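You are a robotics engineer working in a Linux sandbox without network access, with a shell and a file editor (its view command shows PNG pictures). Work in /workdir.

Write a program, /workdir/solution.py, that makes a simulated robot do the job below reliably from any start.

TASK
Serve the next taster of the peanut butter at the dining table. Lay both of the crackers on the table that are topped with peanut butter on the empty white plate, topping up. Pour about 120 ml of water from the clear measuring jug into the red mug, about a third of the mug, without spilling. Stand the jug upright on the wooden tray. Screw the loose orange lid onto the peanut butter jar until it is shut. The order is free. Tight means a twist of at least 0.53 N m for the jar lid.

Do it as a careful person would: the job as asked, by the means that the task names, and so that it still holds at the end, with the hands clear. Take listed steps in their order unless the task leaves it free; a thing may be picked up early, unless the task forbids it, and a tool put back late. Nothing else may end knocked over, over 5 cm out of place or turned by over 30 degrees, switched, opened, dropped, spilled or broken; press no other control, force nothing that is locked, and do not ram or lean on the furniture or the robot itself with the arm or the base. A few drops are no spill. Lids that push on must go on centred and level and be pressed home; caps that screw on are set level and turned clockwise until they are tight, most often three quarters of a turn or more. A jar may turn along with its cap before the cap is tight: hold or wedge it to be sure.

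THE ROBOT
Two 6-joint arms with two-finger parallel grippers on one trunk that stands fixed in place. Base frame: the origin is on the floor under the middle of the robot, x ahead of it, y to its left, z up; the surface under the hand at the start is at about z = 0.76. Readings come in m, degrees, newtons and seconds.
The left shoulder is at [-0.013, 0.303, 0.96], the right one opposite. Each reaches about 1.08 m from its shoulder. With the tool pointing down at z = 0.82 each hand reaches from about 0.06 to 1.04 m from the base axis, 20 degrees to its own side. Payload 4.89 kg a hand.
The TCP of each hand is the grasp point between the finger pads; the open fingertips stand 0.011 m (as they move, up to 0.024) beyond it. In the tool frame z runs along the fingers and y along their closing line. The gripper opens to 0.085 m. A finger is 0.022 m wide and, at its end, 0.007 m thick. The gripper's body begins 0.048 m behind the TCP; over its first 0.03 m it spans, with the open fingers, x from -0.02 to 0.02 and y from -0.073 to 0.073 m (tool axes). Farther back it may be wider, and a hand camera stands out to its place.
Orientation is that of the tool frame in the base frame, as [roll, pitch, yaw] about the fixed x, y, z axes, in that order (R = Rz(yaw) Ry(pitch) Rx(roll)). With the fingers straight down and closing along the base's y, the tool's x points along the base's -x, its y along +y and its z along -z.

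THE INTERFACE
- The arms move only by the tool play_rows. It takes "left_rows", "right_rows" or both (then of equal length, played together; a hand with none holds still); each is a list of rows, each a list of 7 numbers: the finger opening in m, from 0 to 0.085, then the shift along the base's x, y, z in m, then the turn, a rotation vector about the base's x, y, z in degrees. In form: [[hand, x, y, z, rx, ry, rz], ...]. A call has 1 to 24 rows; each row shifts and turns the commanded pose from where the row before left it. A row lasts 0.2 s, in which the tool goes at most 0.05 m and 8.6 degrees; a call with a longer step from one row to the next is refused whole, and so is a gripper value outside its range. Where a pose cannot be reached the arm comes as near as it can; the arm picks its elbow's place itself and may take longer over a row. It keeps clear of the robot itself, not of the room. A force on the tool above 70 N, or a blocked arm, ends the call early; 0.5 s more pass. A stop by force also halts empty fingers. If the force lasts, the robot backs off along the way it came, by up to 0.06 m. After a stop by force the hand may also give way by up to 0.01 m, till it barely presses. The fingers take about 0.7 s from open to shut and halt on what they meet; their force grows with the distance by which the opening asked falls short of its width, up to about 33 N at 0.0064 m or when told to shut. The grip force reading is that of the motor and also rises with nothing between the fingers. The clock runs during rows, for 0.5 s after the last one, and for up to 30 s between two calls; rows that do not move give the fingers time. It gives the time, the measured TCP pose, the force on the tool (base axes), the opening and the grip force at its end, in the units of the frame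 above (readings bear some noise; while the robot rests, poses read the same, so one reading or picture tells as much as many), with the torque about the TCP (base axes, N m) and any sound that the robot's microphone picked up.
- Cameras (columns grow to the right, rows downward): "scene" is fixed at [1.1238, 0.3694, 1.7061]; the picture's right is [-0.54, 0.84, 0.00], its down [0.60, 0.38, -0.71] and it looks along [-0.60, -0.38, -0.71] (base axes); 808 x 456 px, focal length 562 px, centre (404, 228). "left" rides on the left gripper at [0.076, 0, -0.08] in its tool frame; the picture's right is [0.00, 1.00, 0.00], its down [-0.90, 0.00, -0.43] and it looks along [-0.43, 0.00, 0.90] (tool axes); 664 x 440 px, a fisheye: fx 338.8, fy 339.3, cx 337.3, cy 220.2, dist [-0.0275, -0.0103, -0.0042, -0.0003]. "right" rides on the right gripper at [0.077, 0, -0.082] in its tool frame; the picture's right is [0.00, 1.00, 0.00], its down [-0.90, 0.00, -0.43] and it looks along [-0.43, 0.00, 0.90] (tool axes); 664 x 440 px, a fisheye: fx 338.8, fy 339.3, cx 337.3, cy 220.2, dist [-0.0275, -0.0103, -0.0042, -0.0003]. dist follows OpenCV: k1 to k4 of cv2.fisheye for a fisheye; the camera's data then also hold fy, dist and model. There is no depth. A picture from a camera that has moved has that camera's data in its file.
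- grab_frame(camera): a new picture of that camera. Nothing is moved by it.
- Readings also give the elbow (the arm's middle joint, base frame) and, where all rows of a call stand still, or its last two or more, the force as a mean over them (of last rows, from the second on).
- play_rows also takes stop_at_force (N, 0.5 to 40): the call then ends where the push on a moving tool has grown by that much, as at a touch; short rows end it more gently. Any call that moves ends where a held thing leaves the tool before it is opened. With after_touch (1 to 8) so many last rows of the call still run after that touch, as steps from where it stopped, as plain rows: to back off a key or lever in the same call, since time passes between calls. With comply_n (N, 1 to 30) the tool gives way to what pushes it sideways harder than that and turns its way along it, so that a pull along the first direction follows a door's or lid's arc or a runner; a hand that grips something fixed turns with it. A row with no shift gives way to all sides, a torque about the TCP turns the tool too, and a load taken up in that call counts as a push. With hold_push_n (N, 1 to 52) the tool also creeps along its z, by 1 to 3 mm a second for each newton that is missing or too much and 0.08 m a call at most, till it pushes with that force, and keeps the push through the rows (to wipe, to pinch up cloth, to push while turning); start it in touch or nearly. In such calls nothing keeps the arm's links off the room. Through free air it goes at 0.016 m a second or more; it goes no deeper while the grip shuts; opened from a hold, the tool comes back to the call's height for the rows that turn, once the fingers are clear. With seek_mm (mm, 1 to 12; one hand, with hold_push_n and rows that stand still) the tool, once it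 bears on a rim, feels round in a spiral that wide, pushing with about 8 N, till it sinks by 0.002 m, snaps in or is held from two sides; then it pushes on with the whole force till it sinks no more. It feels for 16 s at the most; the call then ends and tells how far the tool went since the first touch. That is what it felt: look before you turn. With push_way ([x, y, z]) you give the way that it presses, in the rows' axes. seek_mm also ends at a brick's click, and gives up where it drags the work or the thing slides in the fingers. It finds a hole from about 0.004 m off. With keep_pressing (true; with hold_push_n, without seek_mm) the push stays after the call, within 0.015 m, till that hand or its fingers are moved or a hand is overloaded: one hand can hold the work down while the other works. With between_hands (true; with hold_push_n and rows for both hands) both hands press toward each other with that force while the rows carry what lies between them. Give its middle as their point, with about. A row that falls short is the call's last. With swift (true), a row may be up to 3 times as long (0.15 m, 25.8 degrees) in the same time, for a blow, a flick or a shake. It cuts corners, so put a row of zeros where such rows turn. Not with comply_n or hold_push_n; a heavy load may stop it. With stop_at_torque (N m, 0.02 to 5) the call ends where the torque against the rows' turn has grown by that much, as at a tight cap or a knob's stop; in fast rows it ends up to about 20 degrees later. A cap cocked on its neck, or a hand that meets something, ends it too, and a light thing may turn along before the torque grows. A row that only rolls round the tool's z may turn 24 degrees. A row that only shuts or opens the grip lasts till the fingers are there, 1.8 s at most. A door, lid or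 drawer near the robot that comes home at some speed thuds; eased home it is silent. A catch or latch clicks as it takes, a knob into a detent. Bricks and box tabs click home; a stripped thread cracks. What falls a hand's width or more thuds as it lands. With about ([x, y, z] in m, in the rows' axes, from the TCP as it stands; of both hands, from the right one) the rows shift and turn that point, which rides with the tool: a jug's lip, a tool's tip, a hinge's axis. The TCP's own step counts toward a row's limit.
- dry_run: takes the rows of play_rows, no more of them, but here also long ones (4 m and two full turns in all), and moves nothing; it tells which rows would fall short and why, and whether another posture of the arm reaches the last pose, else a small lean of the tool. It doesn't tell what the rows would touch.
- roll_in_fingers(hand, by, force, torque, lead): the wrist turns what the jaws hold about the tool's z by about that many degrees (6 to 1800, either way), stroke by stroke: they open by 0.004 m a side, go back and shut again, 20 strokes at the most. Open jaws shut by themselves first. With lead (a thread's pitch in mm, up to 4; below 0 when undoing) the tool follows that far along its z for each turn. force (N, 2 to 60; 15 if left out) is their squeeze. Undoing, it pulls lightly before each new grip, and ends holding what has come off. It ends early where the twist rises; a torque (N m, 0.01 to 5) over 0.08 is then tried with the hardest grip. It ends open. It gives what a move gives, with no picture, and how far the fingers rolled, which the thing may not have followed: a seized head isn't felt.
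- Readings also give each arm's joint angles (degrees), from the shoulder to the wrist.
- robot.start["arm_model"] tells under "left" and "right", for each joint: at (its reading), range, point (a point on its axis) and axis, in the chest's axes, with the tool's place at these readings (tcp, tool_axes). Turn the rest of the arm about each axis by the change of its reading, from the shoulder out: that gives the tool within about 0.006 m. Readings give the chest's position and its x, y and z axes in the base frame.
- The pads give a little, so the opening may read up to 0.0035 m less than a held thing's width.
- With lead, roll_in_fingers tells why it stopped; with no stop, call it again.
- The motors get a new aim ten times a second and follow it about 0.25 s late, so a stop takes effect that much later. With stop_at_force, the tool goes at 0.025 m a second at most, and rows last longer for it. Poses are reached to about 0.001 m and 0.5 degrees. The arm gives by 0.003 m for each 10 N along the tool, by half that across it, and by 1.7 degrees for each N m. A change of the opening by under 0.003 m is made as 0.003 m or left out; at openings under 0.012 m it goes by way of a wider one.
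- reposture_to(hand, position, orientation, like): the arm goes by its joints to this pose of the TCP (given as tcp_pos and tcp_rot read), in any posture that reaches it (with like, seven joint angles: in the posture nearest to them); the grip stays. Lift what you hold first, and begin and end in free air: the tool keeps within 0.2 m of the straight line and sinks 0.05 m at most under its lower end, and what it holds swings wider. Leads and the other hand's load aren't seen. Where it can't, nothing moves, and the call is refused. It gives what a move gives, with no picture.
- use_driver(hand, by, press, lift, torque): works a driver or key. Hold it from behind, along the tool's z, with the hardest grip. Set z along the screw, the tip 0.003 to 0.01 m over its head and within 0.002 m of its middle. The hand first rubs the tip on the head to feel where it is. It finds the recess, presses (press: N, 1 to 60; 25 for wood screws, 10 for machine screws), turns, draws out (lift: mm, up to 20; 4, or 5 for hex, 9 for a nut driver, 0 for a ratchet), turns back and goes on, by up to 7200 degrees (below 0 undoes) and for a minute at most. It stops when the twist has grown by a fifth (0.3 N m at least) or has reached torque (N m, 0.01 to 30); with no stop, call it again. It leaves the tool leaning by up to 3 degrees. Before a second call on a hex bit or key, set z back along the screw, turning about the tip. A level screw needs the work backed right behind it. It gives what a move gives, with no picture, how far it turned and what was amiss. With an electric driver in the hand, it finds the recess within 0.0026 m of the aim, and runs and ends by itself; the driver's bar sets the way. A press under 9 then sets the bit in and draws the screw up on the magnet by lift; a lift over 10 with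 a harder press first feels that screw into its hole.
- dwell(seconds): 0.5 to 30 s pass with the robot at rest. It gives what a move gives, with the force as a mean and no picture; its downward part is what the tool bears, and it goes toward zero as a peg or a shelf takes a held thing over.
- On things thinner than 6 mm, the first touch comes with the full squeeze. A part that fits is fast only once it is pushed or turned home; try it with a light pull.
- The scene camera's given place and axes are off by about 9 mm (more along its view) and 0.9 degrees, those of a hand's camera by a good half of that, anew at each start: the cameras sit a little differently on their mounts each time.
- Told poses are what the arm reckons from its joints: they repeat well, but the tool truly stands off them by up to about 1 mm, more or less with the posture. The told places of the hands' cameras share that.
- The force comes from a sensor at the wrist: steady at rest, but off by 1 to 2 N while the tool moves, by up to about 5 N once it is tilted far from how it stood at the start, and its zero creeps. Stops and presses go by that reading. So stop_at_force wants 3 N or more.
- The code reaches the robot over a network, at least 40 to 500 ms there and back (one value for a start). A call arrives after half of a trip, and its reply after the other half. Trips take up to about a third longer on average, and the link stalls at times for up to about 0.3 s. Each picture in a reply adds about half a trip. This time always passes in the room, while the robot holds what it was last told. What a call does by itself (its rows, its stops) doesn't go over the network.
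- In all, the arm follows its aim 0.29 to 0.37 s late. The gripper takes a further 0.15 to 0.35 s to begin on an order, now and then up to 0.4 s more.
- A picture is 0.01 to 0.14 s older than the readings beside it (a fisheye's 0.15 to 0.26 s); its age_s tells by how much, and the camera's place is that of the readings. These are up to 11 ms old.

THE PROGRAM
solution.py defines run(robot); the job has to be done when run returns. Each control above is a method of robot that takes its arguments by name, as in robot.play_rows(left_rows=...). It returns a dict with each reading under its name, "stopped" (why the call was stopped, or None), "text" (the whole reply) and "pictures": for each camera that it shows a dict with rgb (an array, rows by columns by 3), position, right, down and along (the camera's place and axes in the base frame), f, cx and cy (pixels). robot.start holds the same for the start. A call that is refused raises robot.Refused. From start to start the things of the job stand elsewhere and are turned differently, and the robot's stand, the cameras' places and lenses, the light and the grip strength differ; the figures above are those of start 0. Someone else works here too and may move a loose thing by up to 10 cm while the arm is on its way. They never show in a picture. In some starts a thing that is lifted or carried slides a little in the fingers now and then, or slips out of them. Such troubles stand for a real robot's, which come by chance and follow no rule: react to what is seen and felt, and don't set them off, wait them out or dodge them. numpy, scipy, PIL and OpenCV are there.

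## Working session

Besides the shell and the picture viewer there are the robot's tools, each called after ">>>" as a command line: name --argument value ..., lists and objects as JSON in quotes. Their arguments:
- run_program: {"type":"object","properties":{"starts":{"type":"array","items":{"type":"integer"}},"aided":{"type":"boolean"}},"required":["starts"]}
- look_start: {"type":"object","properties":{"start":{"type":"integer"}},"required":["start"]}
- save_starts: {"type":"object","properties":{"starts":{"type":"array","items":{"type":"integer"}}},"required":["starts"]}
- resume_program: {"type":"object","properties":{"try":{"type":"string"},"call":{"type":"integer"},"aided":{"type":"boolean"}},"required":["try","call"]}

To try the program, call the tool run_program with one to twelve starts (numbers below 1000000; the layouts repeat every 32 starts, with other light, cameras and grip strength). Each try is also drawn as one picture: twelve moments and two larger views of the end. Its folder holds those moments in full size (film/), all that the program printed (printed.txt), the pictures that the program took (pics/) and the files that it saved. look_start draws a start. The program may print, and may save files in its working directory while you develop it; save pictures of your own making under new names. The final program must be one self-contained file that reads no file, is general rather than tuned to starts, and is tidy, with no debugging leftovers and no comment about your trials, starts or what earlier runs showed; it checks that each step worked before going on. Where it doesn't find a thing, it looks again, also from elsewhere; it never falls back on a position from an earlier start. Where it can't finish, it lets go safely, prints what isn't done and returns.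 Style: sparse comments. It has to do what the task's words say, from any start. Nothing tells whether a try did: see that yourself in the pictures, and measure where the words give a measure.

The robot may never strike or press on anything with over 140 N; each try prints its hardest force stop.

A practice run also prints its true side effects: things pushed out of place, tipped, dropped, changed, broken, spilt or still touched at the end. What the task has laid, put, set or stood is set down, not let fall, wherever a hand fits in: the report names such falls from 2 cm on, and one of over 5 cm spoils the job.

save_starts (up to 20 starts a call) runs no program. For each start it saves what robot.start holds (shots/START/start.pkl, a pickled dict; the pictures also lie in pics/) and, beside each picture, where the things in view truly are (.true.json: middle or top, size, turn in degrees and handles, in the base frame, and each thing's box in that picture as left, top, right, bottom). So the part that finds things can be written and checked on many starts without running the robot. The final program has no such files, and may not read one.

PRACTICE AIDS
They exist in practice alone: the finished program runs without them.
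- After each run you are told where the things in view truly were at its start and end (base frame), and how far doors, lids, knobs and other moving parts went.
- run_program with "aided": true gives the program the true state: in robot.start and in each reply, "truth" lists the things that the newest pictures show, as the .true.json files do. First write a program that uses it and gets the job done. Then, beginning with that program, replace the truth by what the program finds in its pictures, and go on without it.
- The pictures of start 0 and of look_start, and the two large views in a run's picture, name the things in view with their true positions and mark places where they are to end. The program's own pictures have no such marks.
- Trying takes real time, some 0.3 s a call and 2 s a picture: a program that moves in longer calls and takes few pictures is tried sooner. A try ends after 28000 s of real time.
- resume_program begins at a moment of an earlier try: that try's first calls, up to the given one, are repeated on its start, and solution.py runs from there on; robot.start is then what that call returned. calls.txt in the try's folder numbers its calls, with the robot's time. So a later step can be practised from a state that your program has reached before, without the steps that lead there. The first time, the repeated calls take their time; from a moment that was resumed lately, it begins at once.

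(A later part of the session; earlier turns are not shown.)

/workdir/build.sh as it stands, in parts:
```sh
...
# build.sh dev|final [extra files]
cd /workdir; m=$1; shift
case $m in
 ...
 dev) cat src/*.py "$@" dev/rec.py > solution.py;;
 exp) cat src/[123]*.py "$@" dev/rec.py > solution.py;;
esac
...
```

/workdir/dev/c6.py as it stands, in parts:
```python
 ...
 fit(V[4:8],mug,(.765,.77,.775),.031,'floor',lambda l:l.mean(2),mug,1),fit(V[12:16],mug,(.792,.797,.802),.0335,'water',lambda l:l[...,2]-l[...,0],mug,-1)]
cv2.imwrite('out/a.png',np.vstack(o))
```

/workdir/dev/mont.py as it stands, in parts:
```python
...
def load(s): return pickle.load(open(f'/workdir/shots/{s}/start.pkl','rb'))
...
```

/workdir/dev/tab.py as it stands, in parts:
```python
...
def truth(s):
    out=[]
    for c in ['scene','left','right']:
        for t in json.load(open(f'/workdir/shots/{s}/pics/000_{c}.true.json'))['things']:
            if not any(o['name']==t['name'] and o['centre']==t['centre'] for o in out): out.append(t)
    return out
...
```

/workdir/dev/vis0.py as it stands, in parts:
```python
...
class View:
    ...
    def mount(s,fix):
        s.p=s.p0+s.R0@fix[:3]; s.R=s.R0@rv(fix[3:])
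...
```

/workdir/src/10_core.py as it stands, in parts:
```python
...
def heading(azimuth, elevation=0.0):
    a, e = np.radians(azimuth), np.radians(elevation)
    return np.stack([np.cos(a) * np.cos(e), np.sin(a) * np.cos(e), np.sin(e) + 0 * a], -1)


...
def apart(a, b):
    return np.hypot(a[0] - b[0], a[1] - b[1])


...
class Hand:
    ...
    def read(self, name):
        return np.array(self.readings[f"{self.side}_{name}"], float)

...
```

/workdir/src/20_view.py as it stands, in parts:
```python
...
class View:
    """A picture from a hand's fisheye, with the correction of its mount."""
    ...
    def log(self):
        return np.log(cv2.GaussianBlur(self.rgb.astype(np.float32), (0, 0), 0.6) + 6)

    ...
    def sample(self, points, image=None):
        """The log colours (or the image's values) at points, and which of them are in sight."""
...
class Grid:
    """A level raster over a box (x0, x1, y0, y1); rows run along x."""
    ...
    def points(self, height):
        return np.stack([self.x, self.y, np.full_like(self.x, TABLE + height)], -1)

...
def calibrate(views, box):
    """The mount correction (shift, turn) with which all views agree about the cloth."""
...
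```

>>> run_program --starts '[33,34,37,38,40,42,45,46,55,56,59,63]' --aided true

```text
start 33: the program ran to its end; ended at 129 s after 76 calls; force stops 0; side effects: none; picture: runs/014_start33/film.png
truly, at the start (base frame, m): topped cracker middle [0.559, -0.416, 0.762], turned 178.0 degrees; snack plate middle [0.67, -0.13, 0.77], turned -180.0 degrees; topped cracker middle [0.534, -0.294, 0.762], turned 80.0 degrees; measuring jug middle [0.337, -0.333, 0.832], turned -5.0 degrees; mug middle [0.331, 0.076, 0.807], turned -165.0 degrees; wooden tray middle [0.424, 0.364, 0.791], turned -39.0 degrees; peanut butter jar middle [0.835, -0.358, 0.808], turned -112.0 degrees; peanut butter dollop middle [0.558, -0.416, 0.769]; pine cone middle [0.679, -0.759, 0.943], turned -160.0 degrees; mini pumpkin middle [0.44, -0.778, 0.957], turned -160.0 degrees; pepper shaker cap middle [0.653, -0.732, 0.864], turned -180.0 degrees; brew button middle [0.87, -0.712, 1.02], slid to -0.0 (shut 0.0, open 0.002); peanut butter dollop middle [0.533, -0.295, 0.768]; jar lid middle [0.649, -0.306, 0.77], turned -180.0 degrees; salt shaker cap middle [0.713, -0.732, 0.864], turned -180.0 degrees; tasting card middle [0.72, -0.368, 0.76], its own corners [[0.816, -0.321, 0.76], [0.647, -0.29, 0.76], [0.624, -0.414, 0.76], [0.793, -0.445, 0.76]], 100% lying open
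truly, at the end (base frame, m): topped cracker middle [0.559, -0.416, 0.762], turned 178.0 degrees; snack plate middle [0.67, -0.13, 0.77], turned -180.0 degrees; topped cracker middle [0.534, -0.294, 0.762], turned 80.0 degrees; measuring jug middle [0.337, -0.333, 0.832], turned -5.0 degrees; mug middle [0.331, 0.076, 0.807], turned -165.0 degrees; wooden tray middle [0.424, 0.364, 0.791], turned -39.0 degrees; peanut butter jar middle [0.835, -0.358, 0.808], turned -112.0 degrees; pine cone middle [0.679, -0.759, 0.943], turned -160.0 degrees; peanut butter dollop middle [0.558, -0.416, 0.769]; pepper shaker cap middle [0.653, -0.732, 0.864], turned -180.0 degrees; salt shaker cap middle [0.713, -0.732, 0.864], turned -180.0 degrees; mini pumpkin middle [0.44, -0.778, 0.957], turned -160.0 degrees
truly, parts that move: brew button slides from 0 (shut) to 2 (open) mm: -0 at the start, -0 to -0 on the way, -0 at the end; frozen button slides from 0 (shut) to 2 (open) mm: -0 at the start, -0 to -0 on the way, -0 at the end; reheat button slides from 0 (shut) to 2 (open) mm: -0 at the start, -0 to -0 on the way, -0 at the end; browning dial turns from 0 (shut) to 250 (open) degrees: 100 at the start, 100 to 100 on the way, 100 at the end; cancel button slides from 0 (shut) to 2 (open) mm: -0 at the start, -0 to -0 on the way, -0 at the end; stop button slides from 0 (shut) to 2 (open) mm: -0 at the start, -0 to -0 on the way, -0 at the end; strong button slides from 0 (shut) to 2 (open) mm: -0 at the start, -0 to -0 on the way, -0 at the end

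start 34: the program ran to its end; ended at 126 s after 77 calls; force stops 0; side effects: none; picture: runs/014_start34/film.png
truly, at the start (base frame, m): topped cracker middle [0.506, -0.384, 0.762], turned -168.0 degrees; snack plate middle [0.62, -0.13, 0.77], turned 180.0 degrees; topped cracker middle [0.507, -0.283, 0.762], turned -48.0 degrees; measuring jug middle [0.327, -0.265, 0.832], turned 59.0 degrees; mug middle [0.301, 0.04, 0.807], turned 31.0 degrees; wooden tray middle [0.438, 0.353, 0.791], turned -95.0 degrees; peanut butter jar middle [0.621, -0.447, 0.808], turned -141.0 degrees; peanut butter dollop middle [0.505, -0.384, 0.769]; teaspoon middle [0.705, 0.035, 0.767], turned -85.0 degrees; peanut butter dollop middle [0.507, -0.282, 0.768]; mug middle [0.685, 0.205, 0.807], turned 150.0 degrees; jar lid middle [0.598, -0.306, 0.77], turned 180.0 degrees; teaspoon middle [0.762, 0.04, 0.767], turned -92.0 degrees; mini pumpkin middle [0.39, -0.778, 0.957], turned -160.0 degrees
truly, at the end (base frame, m): topped cracker middle [0.506, -0.384, 0.762], turned -168.0 degrees; snack plate middle [0.62, -0.13, 0.77], turned 180.0 degrees; topped cracker middle [0.507, -0.283, 0.762], turned -48.0 degrees; measuring jug middle [0.327, -0.265, 0.832], turned 59.0 degrees; mug middle [0.301, 0.04, 0.807], turned 31.0 degrees; wooden tray middle [0.438, 0.353, 0.791], turned -95.0 degrees; peanut butter jar middle [0.621, -0.447, 0.808], turned -141.0 degrees; brew button middle [0.82, -0.712, 1.02], slid to -0.0 (shut 0.0, open 0.002); pine cone middle [0.629, -0.759, 0.943], turned -160.0 degrees; pepper shaker cap middle [0.603, -0.732, 0.864], turned 180.0 degrees; salt shaker cap middle [0.663, -0.732, 0.864], turned 180.0 degrees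; peanut butter dollop middle [0.507, -0.282, 0.768]; tasting card middle [0.67, -0.368, 0.76], its own corners [[0.766, -0.322, 0.76], [0.597, -0.29, 0.76], [0.574, -0.414, 0.76], [0.743, -0.445, 0.76]], 100% lying open; peanut butter dollop middle [0.505, -0.384, 0.769]
truly, parts that move: brew button slides from 0 (shut) to 2 (open) mm: -0 at the start, -0 to -0 on the way, -0 at the end; stop button slides from 0 (shut) to 2 (open) mm: -0 at the start, -0 to -0 on the way, -0 at the end; frozen button slides from 0 (shut) to 2 (open) mm: -0 at the start, -0 to -0 on the way, -0 at the end; reheat button slides from 0 (shut) to 2 (open) mm: -0 at the start, -0 to -0 on the way, -0 at the end; browning dial turns from 0 (shut) to 250 (open) degrees: 100 at the start, 100 to 100 on the way, 100 at the end; cancel button slides from 0 (shut) to 2 (open) mm: -0 at the start, -0 to -0 on the way, -0 at the end; strong button slides from 0 (shut) to 2 (open) mm: -0 at the start, -0 to -0 on the way, -0 at the end

start 37: the program ran to its end; ended at 138 s after 76 calls; force stops 0; side effects: none; picture: runs/014_start37/film.png
truly, at the start (base frame, m): topped cracker middle [0.611, -0.46, 0.762], turned -159.0 degrees; snack plate middle [0.67, -0.03, 0.77], turned -180.0 degrees; topped cracker middle [0.589, -0.37, 0.762], turned -165.0 degrees; measuring jug middle [0.413, -0.218, 0.832], turned 101.0 degrees; mug middle [0.377, 0.124, 0.807], turned -15.0 degrees; wooden tray middle [0.451, 0.334, 0.791], turned -6.0 degrees; peanut butter jar middle [0.887, -0.197, 0.808], turned 35.0 degrees; peanut butter dollop middle [0.59, -0.37, 0.768]; peanut butter dollop middle [0.61, -0.46, 0.769]; teaspoon middle [0.755, 0.135, 0.767],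 turned -85.0 degrees; mini pumpkin middle [0.44, -0.678, 0.957], turned -160.0 degrees; jar lid middle [0.649, -0.206, 0.77], turned -180.0 degrees; frozen button middle [0.493, -0.624, 0.837], slid to -0.0 (shut 0.0, open 0.002); mug middle [0.735, 0.305, 0.807], turned 150.0 degrees; pine cone middle [0.679, -0.659, 0.943], turned -160.0 degrees; pepper shaker cap middle [0.653, -0.632, 0.864], turned -180.0 degrees
truly, at the end (base frame, m): topped cracker middle [0.611, -0.46, 0.762], turned -159.0 degrees; snack plate middle [0.67, -0.03, 0.77], turned -180.0 degrees; topped cracker middle [0.589, -0.37, 0.762], turned -165.0 degrees; measuring jug middle [0.413, -0.218, 0.832], turned 101.0 degrees; mug middle [0.377, 0.124, 0.807], turned -15.0 degrees; wooden tray middle [0.451, 0.334, 0.791], turned -6.0 degrees; peanut butter jar middle [0.887, -0.197, 0.808], turned 35.0 degrees; pine cone middle [0.679, -0.659, 0.943], turned -160.0 degrees; pepper shaker cap middle [0.653, -0.632, 0.864], turned -180.0 degrees; mini pumpkin middle [0.44, -0.678, 0.957], turned -160.0 degrees; salt shaker cap middle [0.713, -0.632, 0.864], turned -180.0 degrees; painted pumpkin middle [0.642, -0.768, 0.983], turned 180.0 degrees; vinegar cruet cap middle [0.655, -0.692, 0.864], turned 180.0 degrees; coffee maker lid middle [0.892, -0.746, 1.103], turned to -0.0 degrees (shut 0.0, open 100.0); silk flower bunch middle [0.424, -0.805, 1.049], turned 180.0 degrees; oil cruet cap middle [0.715, -0.692, 0.864], turned 180.0 degrees
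truly, parts that move: frozen button slides from 0 (shut) to 2 (open) mm: -0 at the start, -0 to -0 on the way, -0 at the end; reheat button slides from 0 (shut) to 2 (open) mm: -0 at the start, -0 to -0 on the way, -0 at the end; cancel button slides from 0 (shut) to 2 (open) mm: -0 at the start, -0 to -0 on the way, -0 at the end; stop button slides from 0 (shut) to 2 (open) mm: -0 at the start, -0 to -0 on the way, -0 at the end; strong button slides from 0 (shut) to 2 (open) mm: -0 at the start, -0 to -0 on the way, -0 at the end; brew button slides from 0 (shut) to 2 (open) mm: -0 at the start, -0 to -0 on the way, -0 at the end; browning dial turns from 0 (shut) to 250 (open) degrees: 100 at the start, 100 to 100 on the way, 100 at the end; coffee maker lid turns from 0 (shut) to 100 (open) degrees: -0 at the start, -0 to -0 on the way, -0 at the end

start 38: the program ran to its end; ended at 131 s after 76 calls; force stops 0; side effects: none; picture: runs/014_start38/film.png
truly, at the start (base frame, m): topped cracker middle [0.604, -0.506, 0.762], turned 45.0 degrees; snack plate middle [0.67, -0.08, 0.77], turned 180.0 degrees; topped cracker middle [0.539, -0.233, 0.762], turned -78.0 degrees; measuring jug middle [0.324, -0.214, 0.832], turned 117.0 degrees; mug middle [0.31, -0.004, 0.807], turned -131.0 degrees; wooden tray middle [0.434, 0.419, 0.791], turned -43.0 degrees; peanut butter jar middle [0.692, -0.386, 0.808], turned 9.0 degrees; mini pumpkin middle [0.44, -0.728, 0.957], turned -160.0 degrees; pine cone middle [0.679, -0.709, 0.943], turned -160.0 degrees; frozen button middle [0.493, -0.674, 0.837], slid to -0.0 (shut 0.0, open 0.002); pepper shaker cap middle [0.653, -0.682, 0.864], turned 180.0 degrees; reheat button middle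 [0.493, -0.674, 0.813], slid to -0.0 (shut 0.0, open 0.002); silk flower bunch middle [0.424, -0.855, 1.049], turned 180.0 degrees; painted pumpkin middle [0.642, -0.818, 0.983], turned 180.0 degrees; salt shaker cap middle [0.713, -0.682, 0.864], turned 180.0 degrees; browning dial middle [0.42, -0.657, 0.809], turned to 100.0 degrees (shut 0.0, open 250.0)
truly, at the end (base frame, m): topped cracker middle [0.604, -0.506, 0.762], turned 45.0 degrees; snack plate middle [0.67, -0.08, 0.77], turned 180.0 degrees; topped cracker middle [0.539, -0.233, 0.762], turned -78.0 degrees; measuring jug middle [0.324, -0.214, 0.832], turned 117.0 degrees; mug middle [0.31, -0.004, 0.807], turned -131.0 degrees; wooden tray middle [0.434, 0.419, 0.791], turned -43.0 degrees; peanut butter jar middle [0.692, -0.386, 0.808], turned 9.0 degrees; pine cone middle [0.679, -0.709, 0.943], turned -160.0 degrees; peanut butter dollop middle [0.539, -0.232, 0.768]; pepper shaker cap middle [0.653, -0.682, 0.864], turned 180.0 degrees; mini pumpkin middle [0.44, -0.728, 0.957], turned -160.0 degrees; salt shaker cap middle [0.713, -0.682, 0.864], turned 180.0 degrees; peanut butter dollop middle [0.604, -0.506, 0.769]; painted pumpkin middle [0.642, -0.818, 0.983], turned 180.0 degrees; vinegar cruet cap middle [0.654, -0.742, 0.864], turned 180.0 degrees; frozen button middle [0.493, -0.674, 0.837], slid to -0.0 (shut 0.0, open 0.002)
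truly, parts that move: frozen button slides from 0 (shut) to 2 (open) mm: -0 at the start, -0 to -0 on the way, -0 at the end; reheat button slides from 0 (shut) to 2 (open) mm: -0 at the start, -0 to -0 on the way, -0 at the end; browning dial turns from 0 (shut) to 250 (open) degrees: 100 at the start, 100 to 100 on the way, 100 at the end; cancel button slides from 0 (shut) to 2 (open) mm: -0 at the start, -0 to -0 on the way, -0 at the end; brew button slides from 0 (shut) to 2 (open) mm: -0 at the start, -0 to -0 on the way, -0 at the end; stop button slides from 0 (shut) to 2 (open) mm: -0 at the start, -0 to -0 on the way, -0 at the end; strong button slides from 0 (shut) to 2 (open) mm: -0 at the start, -0 to -0 on the way, -0 at the end

start 40: the program ran to its end; ended at 139 s after 76 calls; force stops 0; side effects: none; picture: runs/014_start40/film.png
truly, at the start (base frame, m): topped cracker middle [0.676, -0.452, 0.762], turned 112.0 degrees; snack plate middle [0.67, -0.08, 0.77], turned 180.0 degrees; topped cracker middle [0.55, -0.48, 0.762], turned 167.0 degrees; measuring jug middle [0.424, -0.078, 0.832], turned 92.0 degrees; mug middle [0.434, 0.198, 0.807], turned -107.0 degrees; wooden tray middle [0.397, 0.439, 0.791], turned 169.0 degrees; peanut butter jar middle [0.844, -0.147, 0.808], turned 113.0 degrees; peanut butter dollop middle [0.55, -0.481, 0.768]; jar lid middle [0.648, -0.256, 0.77], turned 180.0 degrees; mug middle [0.735, 0.255, 0.807], turned 150.0 degrees; peanut butter dollop middle [0.675, -0.451, 0.769]
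truly, at the end (base frame, m): topped cracker middle [0.676, -0.452, 0.762], turned 112.0 degrees; snack plate middle [0.67, -0.08, 0.77], turned 180.0 degrees; topped cracker middle [0.55, -0.48, 0.762], turned 167.0 degrees; measuring jug middle [0.424, -0.078, 0.832], turned 92.0 degrees; mug middle [0.434, 0.198, 0.807], turned -107.0 degrees; wooden tray middle [0.397, 0.439, 0.791], turned 169.0 degrees; peanut butter jar middle [0.844, -0.147, 0.808], turned 113.0 degrees; mug middle [0.735, 0.255, 0.807], turned 150.0 degrees; pine cone middle [0.679, -0.709, 0.943], turned -160.0 degrees; pepper shaker cap middle [0.653, -0.682, 0.864], turned 180.0 degrees; teaspoon middle [0.755, 0.085, 0.767], turned -85.0 degrees; mini pumpkin middle [0.44, -0.728, 0.957], turned -160.0 degrees; salt shaker cap middle [0.713, -0.682, 0.864], turned 180.0 degrees; peanut butter dollop middle [0.675, -0.451, 0.769]; painted pumpkin middle [0.642, -0.818, 0.983], turned 180.0 degrees; peanut butter dollop middle [0.55, -0.481, 0.768]
truly, parts that move: frozen button slides from 0 (shut) to 2 (open) mm: -0 at the start, -0 to -0 on the way, -0 at the end; reheat button slides from 0 (shut) to 2 (open) mm: -0 at the start, -0 to -0 on the way, -0 at the end; cancel button slides from 0 (shut) to 2 (open) mm: -0 at the start, -0 to -0 on the way, -0 at the end; browning dial turns from 0 (shut) to 250 (open) degrees: 100 at the start, 100 to 100 on the way, 100 at the end; brew button slides from 0 (shut) to 2 (open) mm: -0 at the start, -0 to -0 on the way, -0 at the end; stop button slides from 0 (shut) to 2 (open) mm: -0 at the start, -0 to -0 on the way, -0 at the end; strong button slides from 0 (shut) to 2 (open) mm: -0 at the start, -0 to -0 on the way, -0 at the end

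start 42: the program ran to its end; ended at 131 s after 76 calls; force stops 0; side effects: none; picture: runs/014_start42/film.png
truly, at the start (base frame, m): topped cracker middle [0.506, -0.334, 0.762], turned -168.0 degrees; snack plate middle [0.62, -0.08, 0.77], turned -180.0 degrees; topped cracker middle [0.505, -0.247, 0.762], turned 69.0 degrees; measuring jug middle [0.401, -0.059, 0.832], turned 11.0 degrees; mug middle [0.275, 0.087, 0.807], turned 13.0 degrees; wooden tray middle [0.404, 0.445, 0.791], turned -10.0 degrees; peanut butter jar middle [0.529, -0.458, 0.808], turned -25.0 degrees; brew button middle [0.82, -0.662, 1.02], slid to -0.0 (shut 0.0, open 0.002); pine cone middle [0.629, -0.709, 0.943], turned -160.0 degrees; pepper shaker cap middle [0.603, -0.682, 0.864], turned -180.0 degrees; salt shaker cap middle [0.663, -0.682, 0.864], turned -180.0 degrees; vinegar cruet cap middle [0.605, -0.742, 0.864], turned 180.0 degrees; pepper shaker middle [0.603, -0.682, 0.826], turned 180.0 degrees; oil cruet cap middle [0.665, -0.742, 0.864], turned 180.0 degrees; mini pumpkin middle [0.39, -0.728, 0.957], turned -160.0 degrees; salt shaker middle [0.663, -0.682, 0.826], turned 180.0 degrees
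truly, at the end (base frame, m): topped cracker middle [0.506, -0.334, 0.762], turned -168.0 degrees; snack plate middle [0.62, -0.08, 0.77], turned -180.0 degrees; topped cracker middle [0.505, -0.247, 0.762], turned 69.0 degrees; measuring jug middle [0.401, -0.059, 0.832], turned 11.0 degrees; mug middle [0.275, 0.087, 0.807], turned 13.0 degrees; wooden tray middle [0.404, 0.445, 0.791], turned -10.0 degrees; peanut butter jar middle [0.529, -0.458, 0.808], turned -25.0 degrees; brew button middle [0.82, -0.662, 1.02], slid to -0.0 (shut 0.0, open 0.002); pine cone middle [0.629, -0.709, 0.943], turned -160.0 degrees; pepper shaker cap middle [0.603, -0.682, 0.864], turned -180.0 degrees; salt shaker cap middle [0.663, -0.682, 0.864], turned -180.0 degrees; coffee maker lid middle [0.842, -0.796, 1.103], turned to -0.0 degrees (shut 0.0, open 100.0); painted pumpkin middle [0.592, -0.818, 0.983], turned 180.0 degrees; mini pumpkin middle [0.39, -0.728, 0.957], turned -160.0 degrees; vinegar cruet cap middle [0.605, -0.742, 0.864], turned 180.0 degrees; oil cruet cap middle [0.665, -0.742, 0.864], turned 180.0 degrees
truly, parts that move: brew button slides from 0 (shut) to 2 (open) mm: -0 at the start, -0 to -0 on the way, -0 at the end; frozen button slides from 0 (shut) to 2 (open) mm: -0 at the start, -0 to -0 on the way, -0 at the end; reheat button slides from 0 (shut) to 2 (open) mm: -0 at the start, -0 to -0 on the way, -0 at the end; browning dial turns from 0 (shut) to 250 (open) degrees: 100 at the start, 100 to 100 on the way, 100 at the end; cancel button slides from 0 (shut) to 2 (open) mm: -0 at the start, -0 to -0 on the way, -0 at the end; coffee maker lid turns from 0 (shut) to 100 (open) degrees: -0 at the start, -0 to -0 on the way, -0 at the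 end; strong button slides from 0 (shut) to 2 (open) mm: -0 at the start, -0 to -0 on the way, -0 at the end

start 45: the program ran to its end; ended at 133 s after 77 calls; force stops 0; side effects: none; picture: runs/014_start45/film.png
truly, at the start (base frame, m): topped cracker middle [0.611, -0.434, 0.762], turned 47.0 degrees; snack plate middle [0.62, -0.08, 0.77], turned -180.0 degrees; topped cracker middle [0.494, -0.269, 0.762], turned 168.0 degrees; measuring jug middle [0.387, -0.126, 0.832], turned -160.0 degrees; mug middle [0.336, 0.119, 0.807], turned 29.0 degrees; wooden tray middle [0.44, 0.43, 0.791], turned 91.0 degrees; peanut butter jar middle [0.571, -0.534, 0.808], turned 67.0 degrees; pine cone middle [0.629, -0.709, 0.943], turned -160.0 degrees; pepper shaker cap middle [0.603, -0.682, 0.864], turned -180.0 degrees; brew button middle [0.82, -0.662, 1.02], slid to -0.0 (shut 0.0, open 0.002); peanut butter dollop middle [0.612, -0.433, 0.769]; salt shaker cap middle [0.663, -0.682, 0.864], turned -180.0 degrees; mini pumpkin middle [0.39, -0.728, 0.957], turned -160.0 degrees; frozen button middle [0.443, -0.674, 0.837], slid to -0.0 (shut 0.0, open 0.002); tasting card middle [0.67, -0.318, 0.76], its own corners [[0.766, -0.271, 0.76], [0.597, -0.24, 0.76], [0.574, -0.364, 0.76], [0.743, -0.395, 0.76]], 100% lying open; pepper shaker middle [0.603, -0.682, 0.826], turned 180.0 degrees
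truly, at the end (base frame, m): topped cracker middle [0.611, -0.434, 0.762], turned 47.0 degrees; snack plate middle [0.62, -0.08, 0.77], turned -180.0 degrees; topped cracker middle [0.494, -0.269, 0.762], turned 168.0 degrees; measuring jug middle [0.387, -0.126, 0.832], turned -160.0 degrees; mug middle [0.336, 0.119, 0.807], turned 29.0 degrees; wooden tray middle [0.44, 0.43, 0.791], turned 91.0 degrees; peanut butter jar middle [0.571, -0.534, 0.808], turned 67.0 degrees; brew button middle [0.82, -0.662, 1.02], slid to -0.0 (shut 0.0, open 0.002); pine cone middle [0.629, -0.709, 0.943], turned -160.0 degrees; pepper shaker cap middle [0.603, -0.682, 0.864], turned -180.0 degrees; salt shaker cap middle [0.663, -0.682, 0.864], turned -180.0 degrees; mug middle [0.685, 0.255, 0.807], turned 150.0 degrees; coffee maker lid middle [0.842, -0.796, 1.103], turned to -0.0 degrees (shut 0.0, open 100.0); teaspoon middle [0.705, 0.085, 0.767], turned -85.0 degrees; peanut butter dollop middle [0.612, -0.433, 0.769]; painted pumpkin middle [0.592, -0.818, 0.983], turned 180.0 degrees
truly, parts that move: brew button slides from 0 (shut) to 2 (open) mm: -0 at the start, -0 to -0 on the way, -0 at the end; frozen button slides from 0 (shut) to 2 (open) mm: -0 at the start, -0 to -0 on the way, -0 at the end; reheat button slides from 0 (shut) to 2 (open) mm: -0 at the start, -0 to -0 on the way, -0 at the end; browning dial turns from 0 (shut) to 250 (open) degrees: 100 at the start, 100 to 100 on the way, 100 at the end; cancel button slides from 0 (shut) to 2 (open) mm: -0 at the start, -0 to -0 on the way, -0 at the end; coffee maker lid turns from 0 (shut) to 100 (open) degrees: -0 at the start, -0 to -0 on the way, -0 at the end; strong button slides from 0 (shut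) to 2 (open) mm: -0 at the start, -0 to -0 on the way, -0 at the end

start 46: the program ran to its end; ended at 137 s after 71 calls; force stops 0; side effects: none; picture: runs/014_start46/film.png
truly, at the start (base frame, m): topped cracker middle [0.648, -0.373, 0.762], turned -130.0 degrees; snack plate middle [0.77, 0.07, 0.77], turned 180.0 degrees; topped cracker middle [0.658, -0.293, 0.762], turned 1.0 degrees; measuring jug middle [0.447, -0.183, 0.832], turned -89.0 degrees; mug middle [0.405, 0.191, 0.807], turned -95.0 degrees; wooden tray middle [0.491, 0.477, 0.791], turned -112.0 degrees; peanut butter jar middle [0.823, -0.307, 0.808], turned -61.0 degrees; mini pumpkin middle [0.54, -0.578, 0.957], turned -160.0 degrees; frozen button middle [0.593, -0.524, 0.837], slid to -0.0 (shut 0.0, open 0.002); peanut butter dollop middle [0.657, -0.293, 0.768]; peanut butter dollop middle [0.647, -0.374, 0.769]; browning dial middle [0.52, -0.507, 0.809], turned to 100.0 degrees (shut 0.0, open 250.0); reheat button middle [0.593, -0.524, 0.813], slid to -0.0 (shut 0.0, open 0.002); silk flower bunch middle [0.524, -0.705, 1.049], turned 180.0 degrees; pine cone middle [0.779, -0.559, 0.943], turned -160.0 degrees; pepper shaker cap middle [0.753, -0.532, 0.864], turned 180.0 degrees
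truly, at the end (base frame, m): topped cracker middle [0.648, -0.373, 0.762], turned -130.0 degrees; snack plate middle [0.77, 0.07, 0.77], turned 180.0 degrees; topped cracker middle [0.658, -0.293, 0.762], turned 1.0 degrees; measuring jug middle [0.447, -0.183, 0.832], turned -89.0 degrees; mug middle [0.405, 0.191, 0.807], turned -95.0 degrees; wooden tray middle [0.491, 0.477, 0.791], turned -112.0 degrees; peanut butter jar middle [0.823, -0.307, 0.808], turned -61.0 degrees; mini pumpkin middle [0.54, -0.578, 0.957], turned -160.0 degrees; silk flower bunch middle [0.524, -0.705, 1.049], turned 180.0 degrees; pine cone middle [0.779, -0.559, 0.943], turned -160.0 degrees; painted pumpkin middle [0.742, -0.668, 0.983], turned 180.0 degrees; vase middle [0.53, -0.699, 0.976], turned 180.0 degrees; pepper shaker cap middle [0.753, -0.532, 0.864], turned 180.0 degrees; grinder lid middle [0.726, -0.676, 0.91], turned 180.0 degrees; vinegar cruet cap middle [0.755, -0.593, 0.864], turned 180.0 degrees; toaster lever middle [0.542, -0.628, 0.865], slid to -0.0 (shut 0.0, open 0.06)
truly, parts that move: frozen button slides from 0 (shut) to 2 (open) mm: -0 at the start, -0 to -0 on the way, -0 at the end; browning dial turns from 0 (shut) to 250 (open) degrees: 100 at the start, 100 to 100 on the way, 100 at the end; reheat button slides from 0 (shut) to 2 (open) mm: -0 at the start, -0 to -0 on the way, -0 at the end; cancel button slides from 0 (shut) to 2 (open) mm: -0 at the start, -0 to -0 on the way, -0 at the end; brew button slides from 0 (shut) to 2 (open) mm: -0 at the start, -0 to -0 on the way, -0 at the end; toaster lever slides from 0 (shut) to 60 (open) mm: -0 at the start, -0 to -0 on the way, -0 at the end
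skip plate

start 55: the program ran to its end; ended at 132 s after 76 calls; force stops 0; side effects: none; picture: runs/014_start55/film.png
truly, at the start (base frame, m): topped cracker middle [0.541, -0.35, 0.762], turned 14.0 degrees; snack plate middle [0.62, -0.03, 0.77], turned 180.0 degrees; topped cracker middle [0.515, -0.229, 0.762], turned -172.0 degrees; measuring jug middle [0.356, -0.274, 0.832], turned 98.0 degrees; mug middle [0.365, 0.149, 0.807], turned -172.0 degrees; wooden tray middle [0.413, 0.411, 0.791], turned 81.0 degrees; peanut butter jar middle [0.684, -0.519, 0.808], turned 24.0 degrees; pine cone middle [0.629, -0.659, 0.943], turned -160.0 degrees; mini pumpkin middle [0.39, -0.678, 0.957], turned -160.0 degrees; pepper shaker cap middle [0.603, -0.632, 0.864], turned 180.0 degrees; peanut butter dollop middle [0.542, -0.35, 0.769]; frozen button middle [0.443, -0.624, 0.837], slid to -0.0 (shut 0.0, open 0.002); salt shaker cap middle [0.663, -0.632, 0.864], turned 180.0 degrees; brew button middle [0.82, -0.612, 1.02], slid to -0.0 (shut 0.0, open 0.002); peanut butter dollop middle [0.516, -0.23, 0.768]; reheat button middle [0.443, -0.624, 0.813], slid to -0.0 (shut 0.0, open 0.002)
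truly, at the end (base frame, m): topped cracker middle [0.541, -0.35, 0.762], turned 14.0 degrees; snack plate middle [0.62, -0.03, 0.77], turned 180.0 degrees; topped cracker middle [0.515, -0.229, 0.762], turned -172.0 degrees; measuring jug middle [0.356, -0.274, 0.832], turned 98.0 degrees; mug middle [0.365, 0.149, 0.807], turned -172.0 degrees; wooden tray middle [0.413, 0.411, 0.791], turned 81.0 degrees; peanut butter jar middle [0.684, -0.519, 0.808], turned 24.0 degrees; brew button middle [0.82, -0.612, 1.02], slid to -0.0 (shut 0.0, open 0.002); pine cone middle [0.629, -0.659, 0.943], turned -160.0 degrees; pepper shaker cap middle [0.603, -0.632, 0.864], turned 180.0 degrees; salt shaker cap middle [0.663, -0.632, 0.864], turned 180.0 degrees; coffee maker lid middle [0.842, -0.747, 1.103], turned to -0.0 degrees (shut 0.0, open 100.0); painted pumpkin middle [0.592, -0.768, 0.983], turned 180.0 degrees; mini pumpkin middle [0.39, -0.678, 0.957], turned -160.0 degrees; vinegar cruet cap middle [0.605, -0.692, 0.864], turned 180.0 degrees; teaspoon middle [0.705, 0.135, 0.767], turned -85.0 degrees
truly, parts that move: frozen button slides from 0 (shut) to 2 (open) mm: -0 at the start, -0 to -0 on the way, -0 at the end; brew button slides from 0 (shut) to 2 (open) mm: -0 at the start, -0 to -0 on the way, -0 at the end; reheat button slides from 0 (shut) to 2 (open) mm: -0 at the start, -0 to -0 on the way, -0 at the end; cancel button slides from 0 (shut) to 2 (open) mm: -0 at the start, -0 to -0 on the way, -0 at the end; browning dial turns from 0 (shut) to 250 (open) degrees: 100 at the start, 100 to 100 on the way, 100 at the end; coffee maker lid turns from 0 (shut) to 100 (open) degrees: -0 at the start, -0 to -0 on the way, -0 at the end; stop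 button slides from 0 (shut) to 2 (open) mm: -0 at the start, -0 to -0 on the way, -0 at the end; strong button slides from 0 (shut) to 2 (open) mm: -0 at the start, -0 to -0 on the way, -0 at the end

start 56: the program ran to its end; ended at 137 s after 72 calls; force stops 0; side effects: none; picture: runs/014_start56/film.png
truly, at the start (base frame, m): topped cracker middle [0.606, -0.484, 0.762], turned 90.0 degrees; snack plate middle [0.62, -0.13, 0.77], turned -180.0 degrees; topped cracker middle [0.495, -0.527, 0.762], turned 127.0 degrees; measuring jug middle [0.299, -0.372, 0.832], turned -43.0 degrees; mug middle [0.367, 0.053, 0.807], turned -177.0 degrees; wooden tray middle [0.304, 0.34, 0.791], turned -93.0 degrees; peanut butter jar middle [0.801, -0.183, 0.808], turned 22.0 degrees; mini pumpkin middle [0.39, -0.778, 0.957], turned -160.0 degrees; pine cone middle [0.629, -0.759, 0.943], turned -160.0 degrees; frozen button middle [0.443, -0.724, 0.837], slid to -0.0 (shut 0.0, open 0.002); peanut butter dollop middle [0.495, -0.528, 0.768]; pepper shaker cap middle [0.603, -0.732, 0.864], turned -180.0 degrees; silk flower bunch middle [0.374, -0.905, 1.049], turned 180.0 degrees; reheat button middle [0.443, -0.724, 0.813], slid to -0.0 (shut 0.0, open 0.002); mug middle [0.685, 0.205, 0.807], turned 150.0 degrees; browning dial middle [0.371, -0.706, 0.809], turned to 100.0 degrees (shut 0.0, open 250.0)
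truly, at the end (base frame, m): topped cracker middle [0.606, -0.484, 0.762], turned 90.0 degrees; snack plate middle [0.62, -0.13, 0.77], turned -180.0 degrees; topped cracker middle [0.495, -0.527, 0.762], turned 127.0 degrees; measuring jug middle [0.299, -0.372, 0.832], turned -43.0 degrees; mug middle [0.367, 0.053, 0.807], turned -177.0 degrees; wooden tray middle [0.304, 0.34, 0.791], turned -93.0 degrees; peanut butter jar middle [0.801, -0.183, 0.808], turned 22.0 degrees; brew button middle [0.82, -0.712, 1.02], slid to -0.0 (shut 0.0, open 0.002); mug middle [0.685, 0.205, 0.807], turned 150.0 degrees; pine cone middle [0.629, -0.759, 0.943], turned -160.0 degrees; teaspoon middle [0.705, 0.035, 0.767], turned -85.0 degrees; peanut butter dollop middle [0.606, -0.483, 0.769]; pepper shaker cap middle [0.603, -0.732, 0.864], turned -180.0 degrees; salt shaker cap middle [0.663, -0.732, 0.864], turned -180.0 degrees; tasting card middle [0.67, -0.368, 0.76], its own corners [[0.766, -0.321, 0.76], [0.597, -0.29, 0.76], [0.574, -0.414, 0.76], [0.743, -0.445, 0.76]], 100% lying open
truly, parts that move: frozen button slides from 0 (shut) to 2 (open) mm: -0 at the start, -0 to -0 on the way, -0 at the end; reheat button slides from 0 (shut) to 2 (open) mm: -0 at the start, -0 to -0 on the way, -0 at the end; browning dial turns from 0 (shut) to 250 (open) degrees: 100 at the start, 100 to 100 on the way, 100 at the end; stop button slides from 0 (shut) to 2 (open) mm: -0 at the start, -0 to -0 on the way, -0 at the end; cancel button slides from 0 (shut) to 2 (open) mm: -0 at the start, -0 to -0 on the way, -0 at the end; strong button slides from 0 (shut) to 2 (open) mm: -0 at the start, -0 to -0 on the way, -0 at the end; brew button slides from 0 (shut) to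 2 (open) mm: -0 at the start, -0 to -0 on the way, -0 at the end
skip jug

start 59: the program ran to its end; ended at 156 s after 76 calls; force stops 0; side effects: none; picture: runs/014_start59/film.png
truly, at the start (base frame, m): topped cracker middle [0.609, -0.558, 0.762], turned 179.0 degrees; snack plate middle [0.67, -0.08, 0.77], turned -180.0 degrees; topped cracker middle [0.544, -0.269, 0.762], turned 168.0 degrees; measuring jug middle [0.438, -0.169, 0.832], turned 91.0 degrees; mug middle [0.367, 0.094, 0.807], turned -70.0 degrees; wooden tray middle [0.488, 0.39, 0.791], turned -90.0 degrees; peanut butter jar middle [0.557, -0.48, 0.808], turned -91.0 degrees; mini pumpkin middle [0.44, -0.728, 0.957], turned -160.0 degrees; pine cone middle [0.679, -0.709, 0.943], turned -160.0 degrees; pepper shaker cap middle [0.653, -0.682, 0.864], turned -180.0 degrees; frozen button middle [0.493, -0.674, 0.837], slid to -0.0 (shut 0.0, open 0.002); peanut butter dollop middle [0.544, -0.27, 0.768]; peanut butter dollop middle [0.608, -0.558, 0.769]; brew button middle [0.87, -0.662, 1.02], slid to -0.0 (shut 0.0, open 0.002); salt shaker cap middle [0.713, -0.682, 0.864], turned -180.0 degrees; reheat button middle [0.493, -0.674, 0.813], slid to -0.0 (shut 0.0, open 0.002)
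truly, at the end (base frame, m): topped cracker middle [0.609, -0.558, 0.762], turned 179.0 degrees; snack plate middle [0.67, -0.08, 0.77], turned -180.0 degrees; topped cracker middle [0.544, -0.269, 0.762], turned 168.0 degrees; measuring jug middle [0.438, -0.169, 0.832], turned 91.0 degrees; mug middle [0.367, 0.094, 0.807], turned -70.0 degrees; wooden tray middle [0.488, 0.39, 0.791], turned -90.0 degrees; peanut butter jar middle [0.557, -0.48, 0.808], turned -91.0 degrees; pine cone middle [0.679, -0.709, 0.943], turned -160.0 degrees; pepper shaker cap middle [0.653, -0.682, 0.864], turned -180.0 degrees; mini pumpkin middle [0.44, -0.728, 0.957], turned -160.0 degrees; salt shaker cap middle [0.713, -0.682, 0.864], turned -180.0 degrees; painted pumpkin middle [0.642, -0.818, 0.983], turned 180.0 degrees; vinegar cruet cap middle [0.655, -0.742, 0.864], turned 180.0 degrees; peanut butter dollop middle [0.608, -0.558, 0.769]; teaspoon middle [0.755, 0.085, 0.767], turned -85.0 degrees; mug middle [0.735, 0.255, 0.807], turned 150.0 degrees
truly, parts that move: frozen button slides from 0 (shut) to 2 (open) mm: -0 at the start, -0 to -0 on the way, -0 at the end; brew button slides from 0 (shut) to 2 (open) mm: -0 at the start, -0 to -0 on the way, -0 at the end; reheat button slides from 0 (shut) to 2 (open) mm: -0 at the start, -0 to -0 on the way, -0 at the end; cancel button slides from 0 (shut) to 2 (open) mm: -0 at the start, -0 to -0 on the way, -0 at the end; browning dial turns from 0 (shut) to 250 (open) degrees: 100 at the start, 100 to 100 on the way, 100 at the end; stop button slides from 0 (shut) to 2 (open) mm: -0 at the start, -0 to -0 on the way, -0 at the end; strong button slides from 0 (shut) to 2 (open) mm: -0 at the start, -0 to -0 on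 the way, -0 at the end

start 63: the program ran to its end; ended at 143 s after 76 calls; force stops 0; side effects: none; picture: runs/014_start63/film.png
truly, at the start (base frame, m): topped cracker middle [0.6, -0.45, 0.762], turned 144.0 degrees; snack plate middle [0.619, -0.042, 0.77], turned -90.0 degrees; topped cracker middle [0.544, -0.219, 0.762], turned 168.0 degrees; measuring jug middle [0.377, -0.183, 0.832], turned 127.0 degrees; mug middle [0.383, 0.161, 0.807], turned -61.0 degrees; wooden tray middle [0.475, 0.441, 0.791], turned -82.0 degrees; peanut butter jar middle [0.919, -0.367, 0.808], turned 99.0 degrees; pine cone middle [0.679, -0.659, 0.943], turned -160.0 degrees; pepper shaker cap middle [0.653, -0.632, 0.864], turned -180.0 degrees; brew button middle [0.87, -0.612, 1.02], slid to -0.0 (shut 0.0, open 0.002); salt shaker cap middle [0.713, -0.632, 0.864], turned -180.0 degrees; peanut butter dollop middle [0.599, -0.449, 0.769]; mini pumpkin middle [0.44, -0.678, 0.957], turned -160.0 degrees; frozen button middle [0.493, -0.624, 0.837], slid to -0.0 (shut 0.0, open 0.002); vinegar cruet cap middle [0.655, -0.692, 0.864], turned 180.0 degrees; pepper shaker middle [0.653, -0.632, 0.826], turned 180.0 degrees
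truly, at the end (base frame, m): topped cracker middle [0.6, -0.45, 0.762], turned 144.0 degrees; snack plate middle [0.619, -0.042, 0.77], turned -90.0 degrees; topped cracker middle [0.544, -0.219, 0.762], turned 168.0 degrees; measuring jug middle [0.377, -0.183, 0.832], turned 127.0 degrees; mug middle [0.383, 0.161, 0.807], turned -61.0 degrees; wooden tray middle [0.475, 0.441, 0.791], turned -82.0 degrees; peanut butter jar middle [0.919, -0.367, 0.808], turned 99.0 degrees; pine cone middle [0.679, -0.659, 0.943], turned -160.0 degrees; pepper shaker cap middle [0.653, -0.632, 0.864], turned -180.0 degrees; mini pumpkin middle [0.44, -0.678, 0.957], turned -160.0 degrees; salt shaker cap middle [0.713, -0.632, 0.864], turned -180.0 degrees; painted pumpkin middle [0.642, -0.768, 0.983], turned 180.0 degrees; vinegar cruet cap middle [0.655, -0.692, 0.864], turned 180.0 degrees; coffee maker lid middle [0.892, -0.746, 1.103], turned to -0.0 degrees (shut 0.0, open 100.0); silk flower bunch middle [0.424, -0.805, 1.049], turned 180.0 degrees; oil cruet cap middle [0.715, -0.692, 0.864], turned 180.0 degrees
truly, parts that move: brew button slides from 0 (shut) to 2 (open) mm: -0 at the start, -0 to -0 on the way, -0 at the end; frozen button slides from 0 (shut) to 2 (open) mm: -0 at the start, -0 to -0 on the way, -0 at the end; reheat button slides from 0 (shut) to 2 (open) mm: -0 at the start, -0 to -0 on the way, -0 at the end; cancel button slides from 0 (shut) to 2 (open) mm: -0 at the start, -0 to -0 on the way, -0 at the end; browning dial turns from 0 (shut) to 250 (open) degrees: 100 at the start, 100 to 100 on the way, 100 at the end; coffee maker lid turns from 0 (shut) to 100 (open) degrees: -0 at the start, -0 to -0 on the way, -0 at the end
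```

```bash
cd /workdir
cat > dev/data.py <<'E'
import pickle,glob,os,sys,time
os.chdir('/workdir')
for f in sorted(glob.glob('src/[123]*.py')): exec(compile(open(f).read(),f,'exec'))
np.set_printoptions(precision=4,suppress=True,linewidth=170)
class Run:
    def __init__(s,d,recal=False):
        s.dir=d; s.name=d.split('_start')[-1]; D=pickle.load(open(d+'/log.pkl','rb')); s.log=D['log']; s.shots=[e for e in s.log if 'pic' in e]
        s.truth=[]
        for e in s.log:
            for t in e['truth'] or []:
                if 'centre' in t and not any(o['name']==t['name'] and apart(o['centre'],t['centre'])<.03 for o in s.truth): s.truth.append(t)
        f=d+'/mount.pkl'
        if recal or not os.path.exists(f):
            s.mount={h:np.zeros(6) for h in('left','right')}
            s.mount={h:calibrate([s.view(e) for e in s.shots if e['opt']['camera']==h and(e['tag']=='survey' or 'survey' in e['stack'])][:4],b) for h,b in(('right',(.3,.9,-.58,.1)),('left',(.2,.8,-.35,.35)))}
            pickle.dump(s.mount,open(f,'wb'))
        s.mount=pickle.load(open(f,'rb'))
    def view(s,e):
        p=dict(e['pic']); p['rgb']=cv2.imdecode(p['png'],1); v=View(p,s.mount[e['opt']['camera']]); v.e=e; return v
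    def views(s,tag,cam=None): return [s.view(e) for e in s.shots if (e['tag']==tag or tag in e['stack']) and cam in(None,e['opt']['camera'])]
    def T(s,name): return [t for t in s.truth if t['name']==name and not(name=='mug' and t['centre'][0]>.6)]
    def axis(s,name):
        t=s.T(name)[0]; return np.array(t['centre'])-{'mug':.019,'measuring jug':.0135}.get(name,0)*heading(t['yaw'])
def runs(pat='014',**k): return [Run(d,**k) for d in sorted(glob.glob(f'runs/{pat}_start*'))]
def ortho(v,c,w,h,n=150):
    g=Grid((c[0]-w,c[0]+w,c[1]-w,c[1]+w),2*w/n); return np.ascontiguousarray(v.sample(g.points(h),v.rgb)[0][:n,:n][::-1,::-1,::-1])
def sheet(ims,cols,out='out/a.png'):
    H=max(i.shape[0] for i in ims); W=max(i.shape[1] for i in ims)
    ims=[cv2.copyMakeBorder(i if i.ndim==3 else cv2.cvtColor(i,8),0,H-i.shape[0]+2,0,W-i.shape[1]+2,0) for i in ims]
    while len(ims)%cols: ims.append(ims[0]*0)
    cv2.imwrite(out,np.vstack([np.hstack(ims[i:i+cols]) for i in range(0,len(ims),cols)]))
def lab(im,t): im=np.ascontiguousarray(im); cv2.putText(im,str(t),(3,13),0,.45,(0,200,0),1); return im
E
cat > /tmp/t.py <<'E'
exec(open('/workdir/dev/data.py').read())
t=time.time(); RS=runs(recal=True); print(time.time()-t)
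ims=[]
for r in RS:
    print(r.name,(r.mount['right']*[1e3,1e3,1e3,1,1,1]).round(1),(r.mount['left']*[1e3,1e3,1e3,1,1,1]).round(1))
    ims+=[lab(ortho(v,t['centre'],.06,.004),r.name) for v,t in zip(r.views('cracker'),sorted(r.T('topped cracker'),key=lambda t:0))][:0]
    for v in r.views('cracker'):
        t=min(r.T('topped cracker'),key=lambda t:apart(t['centre'],v.e['state']['right_tcp_pos'])); ims.append(lab(ortho(v,t['centre'],.06,.004),r.name))
    ims+=[ortho(v,r.axis('jar lid'),.06,.019) for v in r.views('lid')]
    ims+=[ortho(v,r.axis('peanut butter jar'),.06,.096) for v in r.views('jar')]
    ims+=[ortho(v,r.axis('snack plate'),.13,.02) for v in r.views('plate')] or [ims[-1]*0]
    V=r.views('jug'); ims+=[ortho(v,r.axis('measuring jug'),.12,.14) for v in V]+[ims[-1]*0]*(4-len(V))
    ims+=[ortho(v,r.axis('mug'),.08,.095) for v in r.views('mug')]
sheet(ims,12)
E
python3 /tmp/t.py
```

```text
22.716285943984985
33 [ 7.5  5.2  1.  -0.1 -0.4  1.4] [ 1.2 -4.  -2.9  0.3  0.1 -0.6]
34 [-6.6  3.  -2.7 -0.3  0.8 -1.3] [  7.5  -1.8 -10.5   0.7  -0.5   0.2]
37 [-3.7 -5.9 -5.4 -0.9  0.7 -1.6] [-3.9  6.1 -8.4  0.1  0.6  0.7]
38 [ 2.2  0.  -0.9 -0.4 -0.   0.4] [-6.7  6.1  1.1 -0.2  0.4 -1.1]
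40 [ 4.4 -0.4  2.1 -0.1  0.2  0.8] [ 9.2 -0.7 -7.   0.  -0.8  1.3]
42 [ 2.3 -1.3  8.7 -0.3 -0.4  1.1] [-5.5 -2.6  4.6  0.1  0.1 -0. ]
45 [-1.4 -0.8  9.8 -0.4 -0.3 -0.3] [ 7.5  0.4 11.3  0.6 -0.5  1.3]
46 [-0.8 -2.8 -5.8 -0.4  0.2  0.5] [-0.   1.   3.5 -0.1 -0.3  0.2]
55 [10.9 -4.8  4.5  0.4 -1.   2. ] [ 7.3 -3.5  0.9 -0.1 -0.4 -0.4]
56 [ 4.7  1.4  2.6 -0.4  0.8 -0.5] [ 0.2 -0.  11.9 -0.1 -0.  -0. ]
59 [ 3.2  5.2  3.  -0.1 -0.2  0.5] [-5.9  6.   0.9 -0.5 -0.  -0.5]
63 [-0.4  3.  -3.8 -0.9 -0.3  0.2] [ 2.1  4.   2.7 -0.4 -0.2 -0. ]
```

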